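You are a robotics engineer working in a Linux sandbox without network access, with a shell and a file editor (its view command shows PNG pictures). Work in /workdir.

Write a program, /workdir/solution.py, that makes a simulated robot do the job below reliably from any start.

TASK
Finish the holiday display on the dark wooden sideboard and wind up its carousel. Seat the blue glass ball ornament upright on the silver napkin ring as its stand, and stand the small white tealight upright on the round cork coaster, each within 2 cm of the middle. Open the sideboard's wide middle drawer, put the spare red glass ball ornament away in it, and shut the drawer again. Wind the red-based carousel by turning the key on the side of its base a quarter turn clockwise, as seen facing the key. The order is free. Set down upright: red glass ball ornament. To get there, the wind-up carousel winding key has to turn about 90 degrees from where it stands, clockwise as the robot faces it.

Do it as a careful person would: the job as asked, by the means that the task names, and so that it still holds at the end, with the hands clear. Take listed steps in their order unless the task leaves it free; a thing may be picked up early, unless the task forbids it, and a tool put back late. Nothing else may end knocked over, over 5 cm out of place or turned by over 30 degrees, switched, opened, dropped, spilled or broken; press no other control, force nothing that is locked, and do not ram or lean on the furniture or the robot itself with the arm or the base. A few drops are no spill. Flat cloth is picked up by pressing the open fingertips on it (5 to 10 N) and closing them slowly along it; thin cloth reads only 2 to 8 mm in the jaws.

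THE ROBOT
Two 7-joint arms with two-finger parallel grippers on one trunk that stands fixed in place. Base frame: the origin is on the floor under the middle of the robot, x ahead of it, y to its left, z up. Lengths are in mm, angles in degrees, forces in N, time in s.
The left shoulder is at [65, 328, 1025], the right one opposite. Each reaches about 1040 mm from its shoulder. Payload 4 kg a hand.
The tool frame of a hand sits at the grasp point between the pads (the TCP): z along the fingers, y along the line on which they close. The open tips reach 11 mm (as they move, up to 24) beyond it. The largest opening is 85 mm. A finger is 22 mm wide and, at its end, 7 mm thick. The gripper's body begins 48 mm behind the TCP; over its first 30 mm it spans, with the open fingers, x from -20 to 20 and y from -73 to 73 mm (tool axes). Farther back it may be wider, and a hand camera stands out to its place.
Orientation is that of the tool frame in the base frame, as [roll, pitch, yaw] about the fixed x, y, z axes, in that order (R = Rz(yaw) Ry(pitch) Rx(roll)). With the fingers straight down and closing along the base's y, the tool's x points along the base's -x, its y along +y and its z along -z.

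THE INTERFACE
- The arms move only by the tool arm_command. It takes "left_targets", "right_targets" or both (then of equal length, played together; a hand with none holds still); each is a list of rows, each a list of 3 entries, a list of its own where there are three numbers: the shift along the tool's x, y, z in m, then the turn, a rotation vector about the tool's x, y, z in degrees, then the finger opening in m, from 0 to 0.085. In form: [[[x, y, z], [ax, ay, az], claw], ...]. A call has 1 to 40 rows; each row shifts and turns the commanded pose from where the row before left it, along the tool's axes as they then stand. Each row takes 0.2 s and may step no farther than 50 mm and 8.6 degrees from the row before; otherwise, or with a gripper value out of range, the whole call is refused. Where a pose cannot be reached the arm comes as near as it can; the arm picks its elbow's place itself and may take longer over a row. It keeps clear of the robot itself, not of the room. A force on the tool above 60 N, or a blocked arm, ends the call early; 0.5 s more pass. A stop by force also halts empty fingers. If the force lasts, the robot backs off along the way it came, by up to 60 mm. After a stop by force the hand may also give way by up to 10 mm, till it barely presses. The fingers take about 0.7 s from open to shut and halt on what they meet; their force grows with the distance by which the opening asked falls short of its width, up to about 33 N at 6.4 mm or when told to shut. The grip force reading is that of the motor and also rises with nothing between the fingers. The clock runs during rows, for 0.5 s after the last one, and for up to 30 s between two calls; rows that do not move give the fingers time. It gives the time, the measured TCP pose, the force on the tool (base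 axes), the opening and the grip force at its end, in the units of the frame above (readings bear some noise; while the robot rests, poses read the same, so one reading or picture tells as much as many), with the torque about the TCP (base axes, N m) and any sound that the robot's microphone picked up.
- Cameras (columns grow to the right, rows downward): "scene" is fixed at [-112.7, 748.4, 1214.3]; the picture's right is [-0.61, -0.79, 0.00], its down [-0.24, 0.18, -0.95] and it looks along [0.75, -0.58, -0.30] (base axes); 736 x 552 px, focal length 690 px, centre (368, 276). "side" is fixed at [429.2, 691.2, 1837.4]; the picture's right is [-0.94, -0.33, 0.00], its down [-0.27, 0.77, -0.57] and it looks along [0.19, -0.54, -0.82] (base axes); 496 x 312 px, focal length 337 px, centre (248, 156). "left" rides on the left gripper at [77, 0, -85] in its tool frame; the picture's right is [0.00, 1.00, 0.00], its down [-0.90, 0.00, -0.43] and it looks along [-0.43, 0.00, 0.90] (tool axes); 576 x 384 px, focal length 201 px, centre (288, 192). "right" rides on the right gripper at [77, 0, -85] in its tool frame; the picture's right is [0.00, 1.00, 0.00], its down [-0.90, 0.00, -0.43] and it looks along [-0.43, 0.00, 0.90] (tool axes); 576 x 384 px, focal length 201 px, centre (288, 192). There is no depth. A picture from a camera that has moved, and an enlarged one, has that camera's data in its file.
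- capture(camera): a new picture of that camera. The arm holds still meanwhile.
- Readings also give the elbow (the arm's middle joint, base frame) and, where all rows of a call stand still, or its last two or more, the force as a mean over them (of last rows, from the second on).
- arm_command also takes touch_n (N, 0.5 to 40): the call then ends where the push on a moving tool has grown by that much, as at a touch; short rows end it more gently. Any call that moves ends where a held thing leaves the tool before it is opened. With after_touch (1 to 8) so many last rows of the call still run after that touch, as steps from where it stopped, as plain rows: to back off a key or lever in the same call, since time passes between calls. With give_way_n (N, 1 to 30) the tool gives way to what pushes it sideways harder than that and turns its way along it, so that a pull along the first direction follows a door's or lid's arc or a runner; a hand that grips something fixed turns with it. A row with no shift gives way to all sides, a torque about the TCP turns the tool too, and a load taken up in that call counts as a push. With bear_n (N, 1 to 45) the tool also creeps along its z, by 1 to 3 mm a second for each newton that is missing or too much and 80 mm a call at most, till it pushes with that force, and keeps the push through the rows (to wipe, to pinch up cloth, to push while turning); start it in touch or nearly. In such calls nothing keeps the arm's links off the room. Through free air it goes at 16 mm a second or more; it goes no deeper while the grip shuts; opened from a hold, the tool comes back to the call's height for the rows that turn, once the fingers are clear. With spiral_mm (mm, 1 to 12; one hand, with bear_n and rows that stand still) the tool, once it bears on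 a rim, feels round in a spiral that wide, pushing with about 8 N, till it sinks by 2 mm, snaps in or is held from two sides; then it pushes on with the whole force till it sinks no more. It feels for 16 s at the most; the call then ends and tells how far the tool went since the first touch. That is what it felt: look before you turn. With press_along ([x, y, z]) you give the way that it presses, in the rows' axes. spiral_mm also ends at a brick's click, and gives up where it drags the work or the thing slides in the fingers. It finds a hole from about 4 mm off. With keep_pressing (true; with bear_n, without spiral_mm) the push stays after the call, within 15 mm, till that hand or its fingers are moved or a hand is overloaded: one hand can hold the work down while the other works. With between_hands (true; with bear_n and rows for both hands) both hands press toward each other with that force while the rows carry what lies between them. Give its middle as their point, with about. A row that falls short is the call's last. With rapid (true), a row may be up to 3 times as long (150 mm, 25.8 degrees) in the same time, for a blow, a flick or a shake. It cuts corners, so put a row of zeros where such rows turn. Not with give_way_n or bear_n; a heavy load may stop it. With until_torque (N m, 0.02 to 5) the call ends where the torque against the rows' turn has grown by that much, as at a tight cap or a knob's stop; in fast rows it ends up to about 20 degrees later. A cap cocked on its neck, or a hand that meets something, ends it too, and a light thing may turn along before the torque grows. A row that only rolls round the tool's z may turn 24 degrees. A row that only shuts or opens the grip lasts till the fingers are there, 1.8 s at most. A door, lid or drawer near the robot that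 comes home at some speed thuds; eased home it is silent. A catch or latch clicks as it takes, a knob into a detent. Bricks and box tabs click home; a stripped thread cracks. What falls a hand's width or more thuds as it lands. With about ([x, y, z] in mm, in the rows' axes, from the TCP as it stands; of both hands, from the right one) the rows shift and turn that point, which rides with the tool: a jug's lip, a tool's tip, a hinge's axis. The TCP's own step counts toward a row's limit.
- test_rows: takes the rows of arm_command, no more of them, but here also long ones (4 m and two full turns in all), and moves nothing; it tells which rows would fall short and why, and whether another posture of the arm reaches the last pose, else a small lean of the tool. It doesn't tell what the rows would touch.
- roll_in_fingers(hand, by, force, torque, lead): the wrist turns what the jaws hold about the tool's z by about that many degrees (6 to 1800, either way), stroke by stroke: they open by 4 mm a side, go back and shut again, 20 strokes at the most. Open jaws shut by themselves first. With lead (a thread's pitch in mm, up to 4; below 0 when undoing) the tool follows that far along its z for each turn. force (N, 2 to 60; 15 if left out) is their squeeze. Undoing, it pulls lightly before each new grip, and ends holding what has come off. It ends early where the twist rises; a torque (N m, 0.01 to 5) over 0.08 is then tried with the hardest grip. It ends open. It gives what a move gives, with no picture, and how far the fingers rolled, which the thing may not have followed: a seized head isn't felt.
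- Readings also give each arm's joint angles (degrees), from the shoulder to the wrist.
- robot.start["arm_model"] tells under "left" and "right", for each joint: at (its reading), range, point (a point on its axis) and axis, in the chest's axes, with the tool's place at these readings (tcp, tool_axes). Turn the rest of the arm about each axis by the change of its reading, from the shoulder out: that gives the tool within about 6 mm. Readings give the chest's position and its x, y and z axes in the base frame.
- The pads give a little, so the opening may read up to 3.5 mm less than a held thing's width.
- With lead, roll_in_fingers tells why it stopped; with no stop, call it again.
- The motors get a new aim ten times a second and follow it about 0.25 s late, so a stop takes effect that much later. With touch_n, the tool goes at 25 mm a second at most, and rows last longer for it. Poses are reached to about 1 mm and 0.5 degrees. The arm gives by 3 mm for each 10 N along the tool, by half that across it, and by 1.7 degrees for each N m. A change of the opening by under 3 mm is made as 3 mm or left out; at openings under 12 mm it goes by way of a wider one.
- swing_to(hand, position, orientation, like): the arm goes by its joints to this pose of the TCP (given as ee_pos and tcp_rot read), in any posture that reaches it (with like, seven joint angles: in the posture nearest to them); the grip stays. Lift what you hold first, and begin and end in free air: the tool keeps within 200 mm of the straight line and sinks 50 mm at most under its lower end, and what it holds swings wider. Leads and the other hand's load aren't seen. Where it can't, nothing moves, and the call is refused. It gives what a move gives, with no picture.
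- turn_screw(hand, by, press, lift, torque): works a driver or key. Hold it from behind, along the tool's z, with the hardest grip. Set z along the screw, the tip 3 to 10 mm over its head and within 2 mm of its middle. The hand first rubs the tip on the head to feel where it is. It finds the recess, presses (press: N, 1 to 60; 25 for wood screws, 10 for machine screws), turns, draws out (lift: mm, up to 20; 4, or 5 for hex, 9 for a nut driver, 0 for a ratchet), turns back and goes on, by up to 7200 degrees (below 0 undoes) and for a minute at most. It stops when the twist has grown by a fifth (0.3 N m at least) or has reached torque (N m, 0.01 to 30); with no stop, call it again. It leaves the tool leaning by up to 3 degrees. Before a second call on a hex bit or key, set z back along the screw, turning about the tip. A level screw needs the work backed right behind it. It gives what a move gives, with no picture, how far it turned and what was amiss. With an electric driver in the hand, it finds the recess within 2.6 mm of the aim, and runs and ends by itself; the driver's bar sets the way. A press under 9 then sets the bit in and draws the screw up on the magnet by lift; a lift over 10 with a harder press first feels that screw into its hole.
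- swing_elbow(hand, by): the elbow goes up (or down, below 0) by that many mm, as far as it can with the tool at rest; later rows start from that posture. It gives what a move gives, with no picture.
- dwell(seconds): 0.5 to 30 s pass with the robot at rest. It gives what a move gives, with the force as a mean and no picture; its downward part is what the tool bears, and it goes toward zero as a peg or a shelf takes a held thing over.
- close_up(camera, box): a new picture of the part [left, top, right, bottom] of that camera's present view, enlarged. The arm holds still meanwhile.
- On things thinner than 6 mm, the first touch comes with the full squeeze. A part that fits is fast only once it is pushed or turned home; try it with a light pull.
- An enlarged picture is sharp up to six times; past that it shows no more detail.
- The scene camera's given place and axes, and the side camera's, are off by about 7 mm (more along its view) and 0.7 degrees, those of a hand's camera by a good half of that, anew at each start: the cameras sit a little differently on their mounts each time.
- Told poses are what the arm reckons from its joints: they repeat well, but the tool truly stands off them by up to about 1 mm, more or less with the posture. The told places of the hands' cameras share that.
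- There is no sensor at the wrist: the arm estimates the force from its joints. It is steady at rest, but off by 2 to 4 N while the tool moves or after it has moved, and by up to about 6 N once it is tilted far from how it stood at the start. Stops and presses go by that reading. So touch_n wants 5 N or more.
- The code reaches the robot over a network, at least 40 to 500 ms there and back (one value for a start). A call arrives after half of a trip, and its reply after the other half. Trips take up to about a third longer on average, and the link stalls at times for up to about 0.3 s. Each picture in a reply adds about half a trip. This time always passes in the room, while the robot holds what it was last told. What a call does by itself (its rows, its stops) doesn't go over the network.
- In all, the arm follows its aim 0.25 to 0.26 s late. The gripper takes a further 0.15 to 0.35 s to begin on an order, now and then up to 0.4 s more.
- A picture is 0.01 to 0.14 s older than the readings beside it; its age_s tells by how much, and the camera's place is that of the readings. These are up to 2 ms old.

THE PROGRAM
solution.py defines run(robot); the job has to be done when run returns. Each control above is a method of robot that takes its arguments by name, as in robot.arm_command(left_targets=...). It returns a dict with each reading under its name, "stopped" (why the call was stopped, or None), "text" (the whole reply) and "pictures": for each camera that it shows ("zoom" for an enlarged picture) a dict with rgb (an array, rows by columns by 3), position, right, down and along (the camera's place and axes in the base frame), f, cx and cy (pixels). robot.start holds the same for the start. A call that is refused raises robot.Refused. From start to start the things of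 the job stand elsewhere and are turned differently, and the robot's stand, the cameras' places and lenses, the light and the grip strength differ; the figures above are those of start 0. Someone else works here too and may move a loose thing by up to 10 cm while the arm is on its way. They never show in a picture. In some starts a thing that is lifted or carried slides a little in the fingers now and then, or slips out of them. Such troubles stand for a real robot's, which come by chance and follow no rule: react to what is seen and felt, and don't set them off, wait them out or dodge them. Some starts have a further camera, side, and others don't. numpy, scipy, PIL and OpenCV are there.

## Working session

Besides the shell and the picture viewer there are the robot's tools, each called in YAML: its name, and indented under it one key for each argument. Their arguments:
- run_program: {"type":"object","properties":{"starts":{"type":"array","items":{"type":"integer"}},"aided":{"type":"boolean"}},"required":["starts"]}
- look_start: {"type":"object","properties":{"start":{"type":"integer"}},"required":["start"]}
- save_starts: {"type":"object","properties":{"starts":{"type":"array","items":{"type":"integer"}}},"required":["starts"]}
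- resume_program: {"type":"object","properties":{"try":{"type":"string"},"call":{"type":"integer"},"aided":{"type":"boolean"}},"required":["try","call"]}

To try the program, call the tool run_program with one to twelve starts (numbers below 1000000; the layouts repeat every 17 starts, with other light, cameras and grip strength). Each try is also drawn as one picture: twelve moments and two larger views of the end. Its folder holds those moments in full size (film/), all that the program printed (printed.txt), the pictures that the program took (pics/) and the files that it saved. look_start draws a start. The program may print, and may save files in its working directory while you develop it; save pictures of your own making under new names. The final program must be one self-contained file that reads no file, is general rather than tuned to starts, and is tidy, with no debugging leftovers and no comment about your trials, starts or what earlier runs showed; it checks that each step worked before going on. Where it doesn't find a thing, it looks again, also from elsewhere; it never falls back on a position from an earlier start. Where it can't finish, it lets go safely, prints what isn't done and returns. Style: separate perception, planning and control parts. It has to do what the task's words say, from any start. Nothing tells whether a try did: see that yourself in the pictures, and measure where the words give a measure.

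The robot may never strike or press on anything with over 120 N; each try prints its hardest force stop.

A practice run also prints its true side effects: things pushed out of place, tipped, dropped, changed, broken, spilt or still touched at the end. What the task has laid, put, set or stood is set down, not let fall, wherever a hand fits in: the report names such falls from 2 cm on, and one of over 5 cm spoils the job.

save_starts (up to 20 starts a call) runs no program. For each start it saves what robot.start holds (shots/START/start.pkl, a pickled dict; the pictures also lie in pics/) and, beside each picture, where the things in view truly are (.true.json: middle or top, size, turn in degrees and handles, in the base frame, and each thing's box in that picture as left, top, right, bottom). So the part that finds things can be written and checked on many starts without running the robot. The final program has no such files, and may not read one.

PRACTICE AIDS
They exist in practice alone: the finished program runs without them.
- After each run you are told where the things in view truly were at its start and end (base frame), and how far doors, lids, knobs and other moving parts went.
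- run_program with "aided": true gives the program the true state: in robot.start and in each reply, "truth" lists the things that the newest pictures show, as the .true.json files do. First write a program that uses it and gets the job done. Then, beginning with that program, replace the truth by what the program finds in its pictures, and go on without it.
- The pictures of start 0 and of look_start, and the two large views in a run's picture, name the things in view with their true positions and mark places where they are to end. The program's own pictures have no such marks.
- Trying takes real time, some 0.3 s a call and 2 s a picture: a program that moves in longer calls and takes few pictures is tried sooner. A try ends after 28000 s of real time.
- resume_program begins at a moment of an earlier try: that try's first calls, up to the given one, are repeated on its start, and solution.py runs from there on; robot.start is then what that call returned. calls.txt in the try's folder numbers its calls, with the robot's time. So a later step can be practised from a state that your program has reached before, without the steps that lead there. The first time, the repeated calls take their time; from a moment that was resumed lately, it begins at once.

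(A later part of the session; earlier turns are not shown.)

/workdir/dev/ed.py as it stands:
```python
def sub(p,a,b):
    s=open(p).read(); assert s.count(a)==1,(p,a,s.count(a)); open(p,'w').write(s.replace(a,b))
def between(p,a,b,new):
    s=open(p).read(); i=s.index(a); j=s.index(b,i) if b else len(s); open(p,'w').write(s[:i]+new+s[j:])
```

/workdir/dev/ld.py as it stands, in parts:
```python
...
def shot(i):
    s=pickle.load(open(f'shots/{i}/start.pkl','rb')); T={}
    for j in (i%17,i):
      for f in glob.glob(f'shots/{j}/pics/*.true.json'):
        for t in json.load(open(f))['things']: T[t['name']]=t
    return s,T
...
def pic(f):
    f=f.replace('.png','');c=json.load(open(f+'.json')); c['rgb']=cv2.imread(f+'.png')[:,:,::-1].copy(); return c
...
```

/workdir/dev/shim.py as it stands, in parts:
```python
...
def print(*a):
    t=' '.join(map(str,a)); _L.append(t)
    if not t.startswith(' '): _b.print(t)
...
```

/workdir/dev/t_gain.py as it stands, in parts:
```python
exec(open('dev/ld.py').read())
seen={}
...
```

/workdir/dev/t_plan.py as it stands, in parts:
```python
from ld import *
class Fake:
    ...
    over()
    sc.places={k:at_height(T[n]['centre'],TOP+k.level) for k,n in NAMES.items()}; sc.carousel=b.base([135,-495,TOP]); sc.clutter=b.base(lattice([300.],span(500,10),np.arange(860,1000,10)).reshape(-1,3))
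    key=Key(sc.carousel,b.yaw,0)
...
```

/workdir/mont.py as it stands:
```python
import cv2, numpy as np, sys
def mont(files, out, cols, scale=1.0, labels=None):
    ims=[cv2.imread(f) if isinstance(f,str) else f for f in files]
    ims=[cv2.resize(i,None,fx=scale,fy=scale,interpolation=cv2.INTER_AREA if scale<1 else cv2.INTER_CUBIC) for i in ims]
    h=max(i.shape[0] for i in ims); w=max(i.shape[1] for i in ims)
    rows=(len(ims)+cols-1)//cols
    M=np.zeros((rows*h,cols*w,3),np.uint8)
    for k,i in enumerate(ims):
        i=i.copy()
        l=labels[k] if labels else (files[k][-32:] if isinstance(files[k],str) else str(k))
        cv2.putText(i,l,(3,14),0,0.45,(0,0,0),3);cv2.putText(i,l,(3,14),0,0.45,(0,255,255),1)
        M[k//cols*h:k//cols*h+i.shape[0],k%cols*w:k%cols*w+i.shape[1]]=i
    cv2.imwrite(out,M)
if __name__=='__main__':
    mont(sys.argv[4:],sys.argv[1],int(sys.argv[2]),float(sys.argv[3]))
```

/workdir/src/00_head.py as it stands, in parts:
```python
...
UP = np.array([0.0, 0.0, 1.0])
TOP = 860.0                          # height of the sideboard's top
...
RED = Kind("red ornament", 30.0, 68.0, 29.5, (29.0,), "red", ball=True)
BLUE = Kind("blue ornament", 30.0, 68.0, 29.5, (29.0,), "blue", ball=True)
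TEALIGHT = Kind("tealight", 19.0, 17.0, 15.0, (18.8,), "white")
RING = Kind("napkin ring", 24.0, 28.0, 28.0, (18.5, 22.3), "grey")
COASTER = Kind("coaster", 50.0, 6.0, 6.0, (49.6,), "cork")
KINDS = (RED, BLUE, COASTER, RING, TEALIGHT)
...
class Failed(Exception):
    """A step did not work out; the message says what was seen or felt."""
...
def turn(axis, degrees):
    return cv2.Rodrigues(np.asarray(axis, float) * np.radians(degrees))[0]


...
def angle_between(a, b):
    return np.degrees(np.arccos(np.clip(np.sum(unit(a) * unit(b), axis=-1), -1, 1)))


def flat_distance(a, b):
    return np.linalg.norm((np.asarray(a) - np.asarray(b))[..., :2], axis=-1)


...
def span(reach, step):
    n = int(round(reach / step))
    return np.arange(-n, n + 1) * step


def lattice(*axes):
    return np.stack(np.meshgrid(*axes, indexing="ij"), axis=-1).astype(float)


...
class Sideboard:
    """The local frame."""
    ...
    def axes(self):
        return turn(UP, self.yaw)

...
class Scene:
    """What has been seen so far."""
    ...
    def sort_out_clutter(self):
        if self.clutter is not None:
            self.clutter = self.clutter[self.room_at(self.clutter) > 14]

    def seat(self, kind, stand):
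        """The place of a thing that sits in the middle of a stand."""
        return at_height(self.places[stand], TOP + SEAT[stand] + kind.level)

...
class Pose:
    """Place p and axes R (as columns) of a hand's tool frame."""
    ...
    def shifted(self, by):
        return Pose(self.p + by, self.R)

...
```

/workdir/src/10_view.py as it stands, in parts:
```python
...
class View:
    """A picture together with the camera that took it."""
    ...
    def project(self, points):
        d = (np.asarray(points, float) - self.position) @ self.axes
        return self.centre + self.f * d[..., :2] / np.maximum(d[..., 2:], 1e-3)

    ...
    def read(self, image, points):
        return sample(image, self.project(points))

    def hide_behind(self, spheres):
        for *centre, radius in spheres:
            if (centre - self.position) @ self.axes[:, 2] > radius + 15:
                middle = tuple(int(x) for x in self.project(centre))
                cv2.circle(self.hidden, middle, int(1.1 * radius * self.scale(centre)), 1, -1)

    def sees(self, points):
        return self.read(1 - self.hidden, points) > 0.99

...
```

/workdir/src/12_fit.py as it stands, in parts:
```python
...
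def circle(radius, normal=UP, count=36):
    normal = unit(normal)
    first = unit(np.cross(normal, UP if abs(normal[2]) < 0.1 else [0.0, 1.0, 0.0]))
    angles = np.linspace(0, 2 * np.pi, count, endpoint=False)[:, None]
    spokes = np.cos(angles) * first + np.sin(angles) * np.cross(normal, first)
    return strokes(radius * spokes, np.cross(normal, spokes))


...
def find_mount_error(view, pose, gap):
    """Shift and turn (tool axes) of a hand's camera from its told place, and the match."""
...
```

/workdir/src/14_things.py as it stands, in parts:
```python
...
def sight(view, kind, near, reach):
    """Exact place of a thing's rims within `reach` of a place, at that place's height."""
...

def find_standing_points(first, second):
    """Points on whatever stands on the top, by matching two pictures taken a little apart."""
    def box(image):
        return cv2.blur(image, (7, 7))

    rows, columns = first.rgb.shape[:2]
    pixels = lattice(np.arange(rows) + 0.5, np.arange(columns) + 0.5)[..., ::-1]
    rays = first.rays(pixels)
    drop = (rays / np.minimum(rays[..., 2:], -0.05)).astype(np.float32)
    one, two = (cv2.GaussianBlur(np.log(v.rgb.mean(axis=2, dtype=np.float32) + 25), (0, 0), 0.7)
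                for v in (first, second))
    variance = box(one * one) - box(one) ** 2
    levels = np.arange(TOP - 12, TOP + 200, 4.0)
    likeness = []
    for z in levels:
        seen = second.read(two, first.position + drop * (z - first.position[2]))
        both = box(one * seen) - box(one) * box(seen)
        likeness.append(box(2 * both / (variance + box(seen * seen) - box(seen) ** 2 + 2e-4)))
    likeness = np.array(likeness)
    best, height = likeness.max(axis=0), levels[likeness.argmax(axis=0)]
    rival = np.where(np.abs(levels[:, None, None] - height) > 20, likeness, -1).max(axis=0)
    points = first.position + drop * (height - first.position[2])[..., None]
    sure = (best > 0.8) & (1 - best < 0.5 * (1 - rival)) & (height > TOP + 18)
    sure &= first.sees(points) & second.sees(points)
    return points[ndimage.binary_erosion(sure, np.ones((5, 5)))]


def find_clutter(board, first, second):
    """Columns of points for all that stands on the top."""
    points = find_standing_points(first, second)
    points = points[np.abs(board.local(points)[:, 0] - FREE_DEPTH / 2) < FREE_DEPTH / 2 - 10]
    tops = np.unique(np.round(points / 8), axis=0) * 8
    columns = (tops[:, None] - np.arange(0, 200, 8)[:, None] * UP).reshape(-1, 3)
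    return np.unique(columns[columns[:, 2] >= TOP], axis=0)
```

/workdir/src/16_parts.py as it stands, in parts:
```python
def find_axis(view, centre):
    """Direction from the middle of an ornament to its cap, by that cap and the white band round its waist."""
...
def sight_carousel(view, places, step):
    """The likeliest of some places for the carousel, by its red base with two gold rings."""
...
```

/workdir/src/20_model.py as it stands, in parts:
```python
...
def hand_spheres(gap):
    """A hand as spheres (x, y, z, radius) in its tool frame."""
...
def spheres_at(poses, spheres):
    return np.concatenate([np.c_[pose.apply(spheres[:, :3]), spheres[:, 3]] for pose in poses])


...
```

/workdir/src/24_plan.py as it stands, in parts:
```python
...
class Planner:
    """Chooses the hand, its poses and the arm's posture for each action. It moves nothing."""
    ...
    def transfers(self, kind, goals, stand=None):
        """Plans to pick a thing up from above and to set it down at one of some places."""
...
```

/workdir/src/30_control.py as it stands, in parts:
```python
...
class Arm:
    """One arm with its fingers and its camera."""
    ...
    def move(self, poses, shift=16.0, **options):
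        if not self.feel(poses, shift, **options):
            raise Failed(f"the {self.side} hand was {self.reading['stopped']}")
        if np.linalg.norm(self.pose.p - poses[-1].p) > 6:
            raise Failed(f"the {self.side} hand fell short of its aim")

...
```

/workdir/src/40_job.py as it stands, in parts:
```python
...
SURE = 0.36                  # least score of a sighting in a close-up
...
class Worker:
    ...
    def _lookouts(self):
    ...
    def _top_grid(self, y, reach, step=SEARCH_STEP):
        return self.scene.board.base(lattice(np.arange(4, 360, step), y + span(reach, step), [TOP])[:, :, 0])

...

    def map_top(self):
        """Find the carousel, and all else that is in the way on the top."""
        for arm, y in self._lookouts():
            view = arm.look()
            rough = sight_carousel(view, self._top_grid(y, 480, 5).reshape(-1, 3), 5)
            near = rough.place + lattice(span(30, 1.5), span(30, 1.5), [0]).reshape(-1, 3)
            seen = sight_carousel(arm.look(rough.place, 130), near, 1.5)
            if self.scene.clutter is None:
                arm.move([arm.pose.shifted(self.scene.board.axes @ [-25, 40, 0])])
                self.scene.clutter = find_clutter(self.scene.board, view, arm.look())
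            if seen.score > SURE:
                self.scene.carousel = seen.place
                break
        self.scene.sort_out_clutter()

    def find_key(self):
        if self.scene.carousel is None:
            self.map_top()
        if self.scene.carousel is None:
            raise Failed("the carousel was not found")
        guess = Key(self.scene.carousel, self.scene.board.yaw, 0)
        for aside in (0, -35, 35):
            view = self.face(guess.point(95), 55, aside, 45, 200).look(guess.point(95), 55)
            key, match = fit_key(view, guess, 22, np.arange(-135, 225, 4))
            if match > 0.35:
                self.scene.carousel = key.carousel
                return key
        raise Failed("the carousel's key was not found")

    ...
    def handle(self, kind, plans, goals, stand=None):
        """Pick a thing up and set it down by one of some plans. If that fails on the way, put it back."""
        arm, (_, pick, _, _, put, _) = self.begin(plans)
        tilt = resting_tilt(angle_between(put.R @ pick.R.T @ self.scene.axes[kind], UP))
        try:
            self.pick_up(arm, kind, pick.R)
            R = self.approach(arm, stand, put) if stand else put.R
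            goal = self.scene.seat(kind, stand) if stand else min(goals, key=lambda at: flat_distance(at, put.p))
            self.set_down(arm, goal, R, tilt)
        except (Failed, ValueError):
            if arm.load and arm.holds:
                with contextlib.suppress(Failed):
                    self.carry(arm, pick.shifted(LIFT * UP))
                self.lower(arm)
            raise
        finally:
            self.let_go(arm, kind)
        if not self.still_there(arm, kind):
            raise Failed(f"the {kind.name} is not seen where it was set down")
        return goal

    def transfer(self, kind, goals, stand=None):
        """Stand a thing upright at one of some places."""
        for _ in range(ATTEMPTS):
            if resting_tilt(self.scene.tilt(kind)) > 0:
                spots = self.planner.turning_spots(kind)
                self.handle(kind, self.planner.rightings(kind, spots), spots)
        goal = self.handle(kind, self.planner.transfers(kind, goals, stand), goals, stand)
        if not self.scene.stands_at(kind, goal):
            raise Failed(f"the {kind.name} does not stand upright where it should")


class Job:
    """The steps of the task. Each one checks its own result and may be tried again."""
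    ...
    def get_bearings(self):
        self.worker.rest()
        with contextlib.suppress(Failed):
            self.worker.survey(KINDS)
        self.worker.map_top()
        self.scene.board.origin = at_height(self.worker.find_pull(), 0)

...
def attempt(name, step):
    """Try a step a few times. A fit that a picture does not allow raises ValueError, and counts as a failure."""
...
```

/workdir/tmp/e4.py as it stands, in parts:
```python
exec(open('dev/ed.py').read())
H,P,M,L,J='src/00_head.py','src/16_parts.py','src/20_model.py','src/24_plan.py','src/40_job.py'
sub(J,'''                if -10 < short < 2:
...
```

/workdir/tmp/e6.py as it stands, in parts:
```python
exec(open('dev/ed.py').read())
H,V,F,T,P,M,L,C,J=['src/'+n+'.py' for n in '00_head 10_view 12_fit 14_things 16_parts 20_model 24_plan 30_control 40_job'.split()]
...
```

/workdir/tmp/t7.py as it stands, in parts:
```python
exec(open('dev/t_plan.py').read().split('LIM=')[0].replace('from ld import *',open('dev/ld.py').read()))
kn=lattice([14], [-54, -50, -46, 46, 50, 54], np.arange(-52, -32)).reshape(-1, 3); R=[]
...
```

View /workdir/runs/018_start77412/film.png

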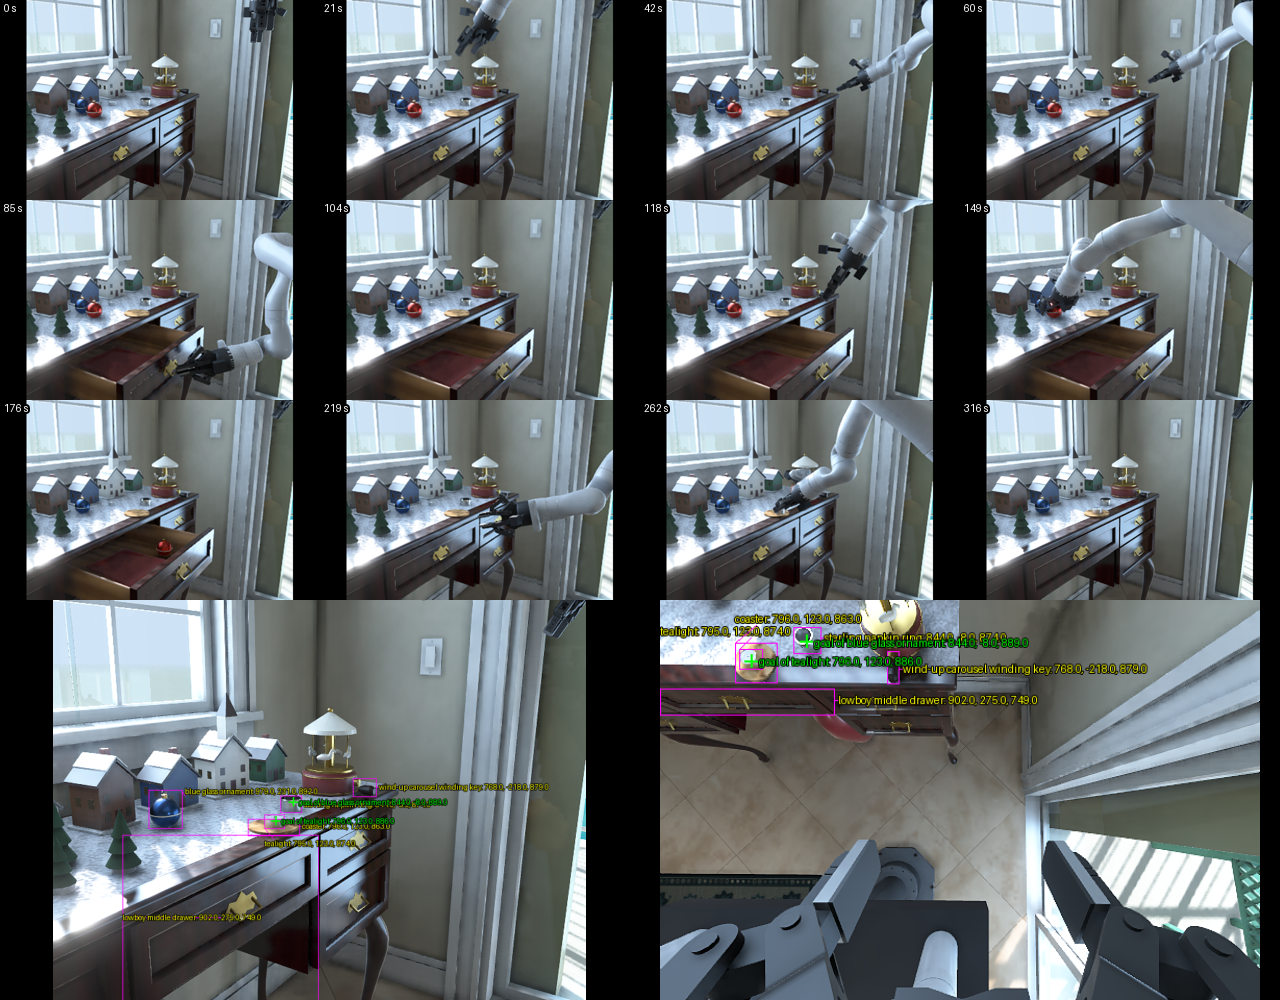

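```bash
cd /workdir && cat > dev/t_77.py <<'E'
exec(open('dev/t_plan.py').read().split('LIM=')[0].replace('from ld import *',open('dev/ld.py').read()))
d='runs/018_start77412'
S=pickle.load(open('runs/019_start77412/log.pkl','rb')); ref=S['plans'][-1]
print({k:v for k,v in ref['places'].items()}, ref['board'], ref['carousel'])
s,T=shot(11); r=Fake(s); arms={h:Arm(r,h) for h in('left','right')}
cam=arms['left']._camera
def pose_of(v):
    R=v.axes@cam.axes.T; return Pose(v.position-R@cam.position,R)
v=View(pic(d+'/pics/003_zoom.png')); err,m=find_mount_error(v,pose_of(v),85.2); print(err,m)
def look(f):
    v=View(pic(d+'/pics/'+f)); P=pose_of(v); R=P.R
    v.position+=R@err[:3]; v.axes=R@turn(err[3:],1)@R.T@v.axes; v.hide_behind(spheres_at([P],hand_spheres(85))); return v
b=Sideboard(*ref['board'])
cl=find_clutter(b,look('016_left.png'),look('020_left.png')); print(len(cl),len(S['clutter']))
K={k.name:k for k in KINDS}
fs=sorted(os.listdir(d+'/pics')); 
for f in fs:
    if f.endswith('zoom.png') and (int(f[:3])>160 or int(f[:3])<16):
        v=look(f)
        for k in (BLUE,RING):
            p=ref['places'][k.name]
            if np.abs(v.project(p)-[288,192]).max()<60:
                z=sight(v,k,p,10); print(f,k.name,z.place,round(z.score,2), angle_between(find_axis(v,z.place),UP).round() if k.ball else '')
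pickle.dump(cl,open('tmp/cl77.pkl','wb'))
for nm,c in (('018',cl),('019',S['clutter'])):
    sc=Scene(b,{K[k]:v for k,v in S['plans'][0]['places'].items()},{},ref['carousel'],c); sc.sort_out_clutter()
    sc.places={K[k]:v for k,v in ref['places'].items()}; sc.axes={K[k]:v for k,v in ref['axes'].items()}; sc.sort_out_clutter()
    P=Planner(sc,arms); pl=P.transfers(BLUE,[sc.seat(BLUE,RING)],RING); print(nm,[(p.side,round(p.cost,1)) for p in pl])
    for k in(BLUE,RING):
        near=sc.clutter[flat_distance(sc.clutter,sc.places[k])<75]; u=np.unique(near[:,:2],axis=0); print(k.name,[( *(x-sc.places[k][:2]).round().astype(int).tolist(), int(near[(near[:,:2]==x).all(1)][:,2].max()-TOP)) for x in u])
E
python3 dev/t_77.py
```

```text
{'blue ornament': array([974.8, 230.6, 889.5]), 'coaster': array([794.7, 123.5, 866. ]), 'napkin ring': array([842.6,  -6.6, 888. ]), 'tealight': array([793.3, 123.9, 881. ])} (array([732.2, 274.9,   0. ]), np.float64(0.0)) [ 868.  -217.1  860. ]
[-1.8 -4.3  2.9  0.3 -0.2  0.4] 0.7345893733559141
3319 3271
012_zoom.png blue ornament [976.9 230.2 889.5] 0.72 3.0
014_zoom.png napkin ring [844.1  -7.6 888. ] 0.61 
165_zoom.png blue ornament [976.7 230.2 889.5] 0.7 2.0
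167_zoom.png napkin ring [843.9  -7.3 888. ] 0.6 
169_zoom.png blue ornament [976.7 230.3 889.5] 0.71 2.0
171_zoom.png napkin ring [843.9  -7.3 888. ] 0.6 
173_zoom.png blue ornament [976.8 230.4 889.5] 0.73 2.0
175_zoom.png napkin ring [844.   -7.3 888. ] 0.6 
177_zoom.png blue ornament [976.8 230.3 889.5] 0.71 2.0
179_zoom.png napkin ring [843.9  -7.3 888. ] 0.6 
185_zoom.png blue ornament [976.9 230.1 889.5] 0.71 2.0
187_zoom.png napkin ring [844.2  -7.6 888. ] 0.59 
189_zoom.png blue ornament [976.9 230.2 889.5] 0.7 2.0
191_zoom.png napkin ring [844.   -7.6 888. ] 0.58 
193_zoom.png blue ornament [976.9 230.1 889.5] 0.7 2.0
195_zoom.png napkin ring [844.1  -7.6 888. ] 0.6 
197_zoom.png blue ornament [976.9 230.1 889.5] 0.71 2.0
199_zoom.png napkin ring [844.2  -7.6 888. ] 0.6 
201_zoom.png blue ornament [976.9 230.  889.5] 0.71 2.0
203_zoom.png napkin ring [844.1  -7.6 888. ] 0.6 
018 []
blue ornament [(9, 49, 52), (9, 57, 52), (17, 49, 52), (17, 57, 52), (25, 57, 52), (33, 57, 36), (57, 17, 100), (65, 9, 100), (65, 17, 100), (65, 25, 44)]
napkin ring []
019 [('left', np.float64(2.9)), ('left', np.float64(3.2)), ('left', np.float64(3.2)), ('left', np.float64(3.3)), ('left', np.float64(3.5)), ('left', np.float64(3.8)), ('left', np.float64(3.8)), ('left', np.float64(4.2))]
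blue ornament [(57, 17, 92), (65, 9, 92), (65, 17, 100)]
napkin ring []
```

```bash
cd /workdir && cat > dev/t_77b.py <<'E'
exec(open('dev/t_77.py').read().split("K={k.name")[0])
v1,v2=look('016_left.png'),look('020_left.png')
pts=find_standing_points(v1,v2); p=ref['places']['blue ornament']
bad=pts[(flat_distance(pts,p+[17,53,0])<22)]
print(len(pts),len(bad),bad.mean(0))
ims=[]
for v in(v1,v2):
    c=v.project(p).astype(int); x0,y0=c[0]-70,c[1]-60
    for mark in(0,1):
        im=cv2.resize(v.rgb[y0:y0+100,x0:x0+120,::-1],None,fx=6,fy=6,interpolation=cv2.INTER_CUBIC)
        if mark:
            for q in v.project(pts): cv2.circle(im,tuple(((q-[x0,y0])*6).astype(int).tolist()),1,(0,255,0),-1)
            for q in v.project(bad): cv2.circle(im,tuple(((q-[x0,y0])*6).astype(int).tolist()),2,(0,0,255),-1)
        ims.append(im)
cv2.imwrite('tmp/a.png',np.vstack([np.hstack(ims[:2]),np.hstack(ims[2:])]))
E
python3 dev/t_77b.py
```

```text
{'blue ornament': array([974.8, 230.6, 889.5]), 'coaster': array([794.7, 123.5, 866. ]), 'napkin ring': array([842.6,  -6.6, 888. ]), 'tealight': array([793.3, 123.9, 881. ])} (array([732.2, 274.9,   0. ]), np.float64(0.0)) [ 868.  -217.1  860. ]
[-1.8 -4.3  2.9  0.3 -0.2  0.4] 0.7345893733559141
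3319 3271
8091 7 [993.6 285.1 908. ]
```

View /workdir/tmp/a.png

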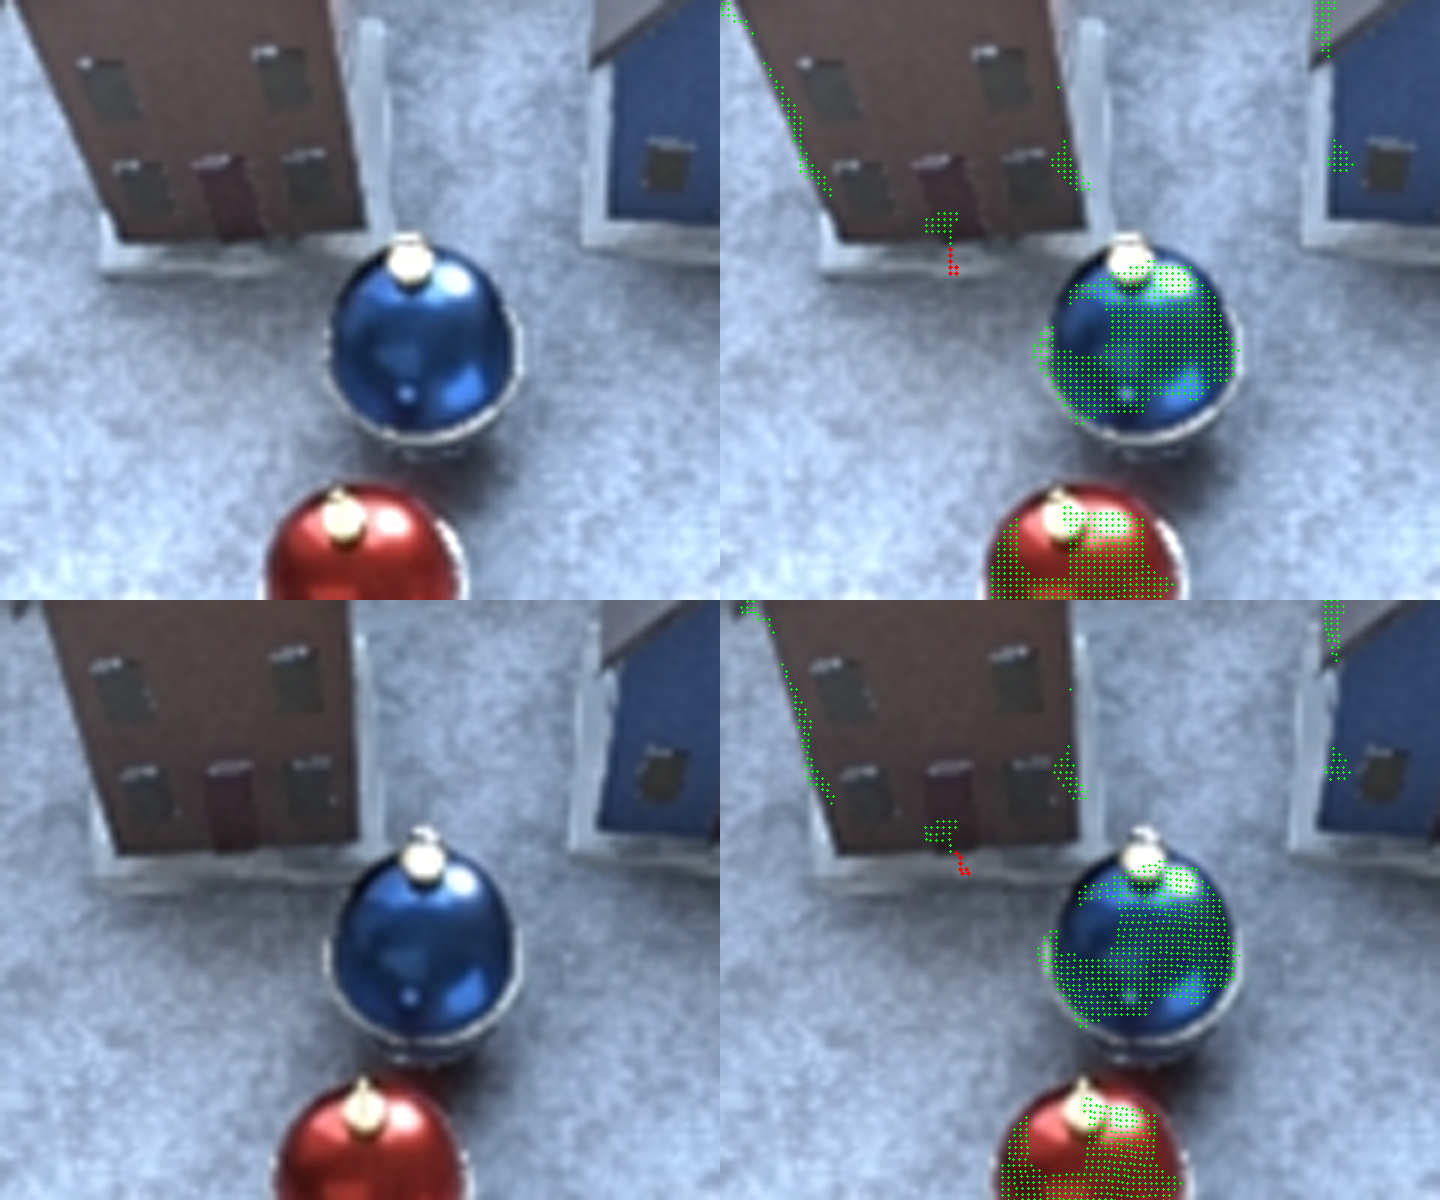

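```bash
cd /workdir && python3 - <<'E'
exec(open('dev/ed.py').read())
between('src/14_things.py','def find_standing_points(',"    points = points[np.abs(board.local",'''def find_standing_points(first, *others):
    """Points on whatever stands on the top, by matching a picture with others taken a little apart."""
    def box(image):
        return cv2.blur(image, (7, 7))

    def alike(seen):
        both = box(one * seen) - box(one) * box(seen)
        return box(2 * both / (variance + box(seen * seen) - box(seen) ** 2 + 2e-4))

    rows, columns = first.rgb.shape[:2]
    pixels = lattice(np.arange(rows) + 0.5, np.arange(columns) + 0.5)[..., ::-1]
    rays = first.rays(pixels)
    drop = (rays / np.minimum(rays[..., 2:], -0.05)).astype(np.float32)
    one, *shades = (cv2.GaussianBlur(np.log(v.rgb.mean(axis=2, dtype=np.float32) + 25), (0, 0), 0.7)
                    for v in (first, *others))
    variance = box(one * one) - box(one) ** 2
    levels = np.arange(TOP - 12, TOP + 200, 4.0)
    likeness = np.mean([[alike(view.read(shade, first.position + drop * (z - first.position[2]))) for z in levels]
                        for view, shade in zip(others, shades)], axis=0)
    best, height = likeness.max(axis=0), levels[likeness.argmax(axis=0)]
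    rival = np.where(np.abs(levels[:, None, None] - height) > 20, likeness, -1).max(axis=0)
    points = first.position + drop * (height - first.position[2])[..., None]
    sure = (best > 0.8) & (1 - best < 0.5 * (1 - rival)) & (height > TOP + 18)
    sure &= np.all([view.sees(points) for view in (first, *others)], axis=0)
    return points[ndimage.binary_erosion(sure, np.ones((5, 5)))]


def find_clutter(board, views):
    """Columns of points for all that stands on the top."""
    points = find_standing_points(*views)
''')
between('src/40_job.py','    def map_top(self):','    def find_key(self):','''    def map_clutter(self):
        """Find all that is in the way on the top, from three pictures taken a little apart."""
        for arm, _ in itertools.islice(self._lookouts(), 1):
            pose, views = arm.pose, [arm.look()]
            for side in (35, -35):
                arm.move([pose.shifted(self.scene.board.axes @ [-40, side, 0])])
                views.append(arm.look())
            self.scene.clutter = find_clutter(self.scene.board, views)
            self.scene.sort_out_clutter()

    def find_carousel(self):
        for arm, y in self._lookouts():
            rough = sight_carousel(arm.look(), self._top_grid(y, 480, 5).reshape(-1, 3), 5)
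            near = rough.place + lattice(span(30, 1.5), span(30, 1.5), [0]).reshape(-1, 3)
            seen = sight_carousel(arm.look(rough.place, 130), near, 1.5)
            if seen.score > SURE:
                self.scene.carousel = seen.place
                return self.scene.sort_out_clutter()
        raise Failed("the carousel was not found")

''')
sub('src/40_job.py','''            self.map_top()
        if self.scene.carousel is None:
            raise Failed("the carousel was not found")
''','''            self.find_carousel()
''')
sub('src/40_job.py','''                return self.scene.sort_out_clutter()
''','''                self.scene.sort_out_clutter()
                return
''')
sub('src/40_job.py','''        self.worker.map_top()
''','''        with contextlib.suppress(Failed):
            self.worker.find_carousel()
        self.worker.map_clutter()
''')
sub('src/40_job.py','''        goal = self.handle(kind, self.planner.transfers(kind, goals, stand), goals, stand)
''','''        plans = self.planner.transfers(kind, goals, stand)
        if not plans:
            self.map_clutter()
            raise Failed(f"no room was seen for a hand to move the {kind.name}")
        goal = self.handle(kind, plans, goals, stand)
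''')
E
cat > dev/short.py <<'E'

def _run(robot):
    job=Job(robot); attempt('bearings',job.get_bearings); P=job.worker.planner; s=job.scene
    print('  gains',[a.gains*100 for a in job.worker.arms.values()])
    for k,st in((BLUE,RING),(TEALIGHT,COASTER),(RED,RING)): P.transfers(k,[s.seat(k,st)],st)
E
dev/build.sh dev/shim.py dev/short.py
```

```text
1766 lines
```

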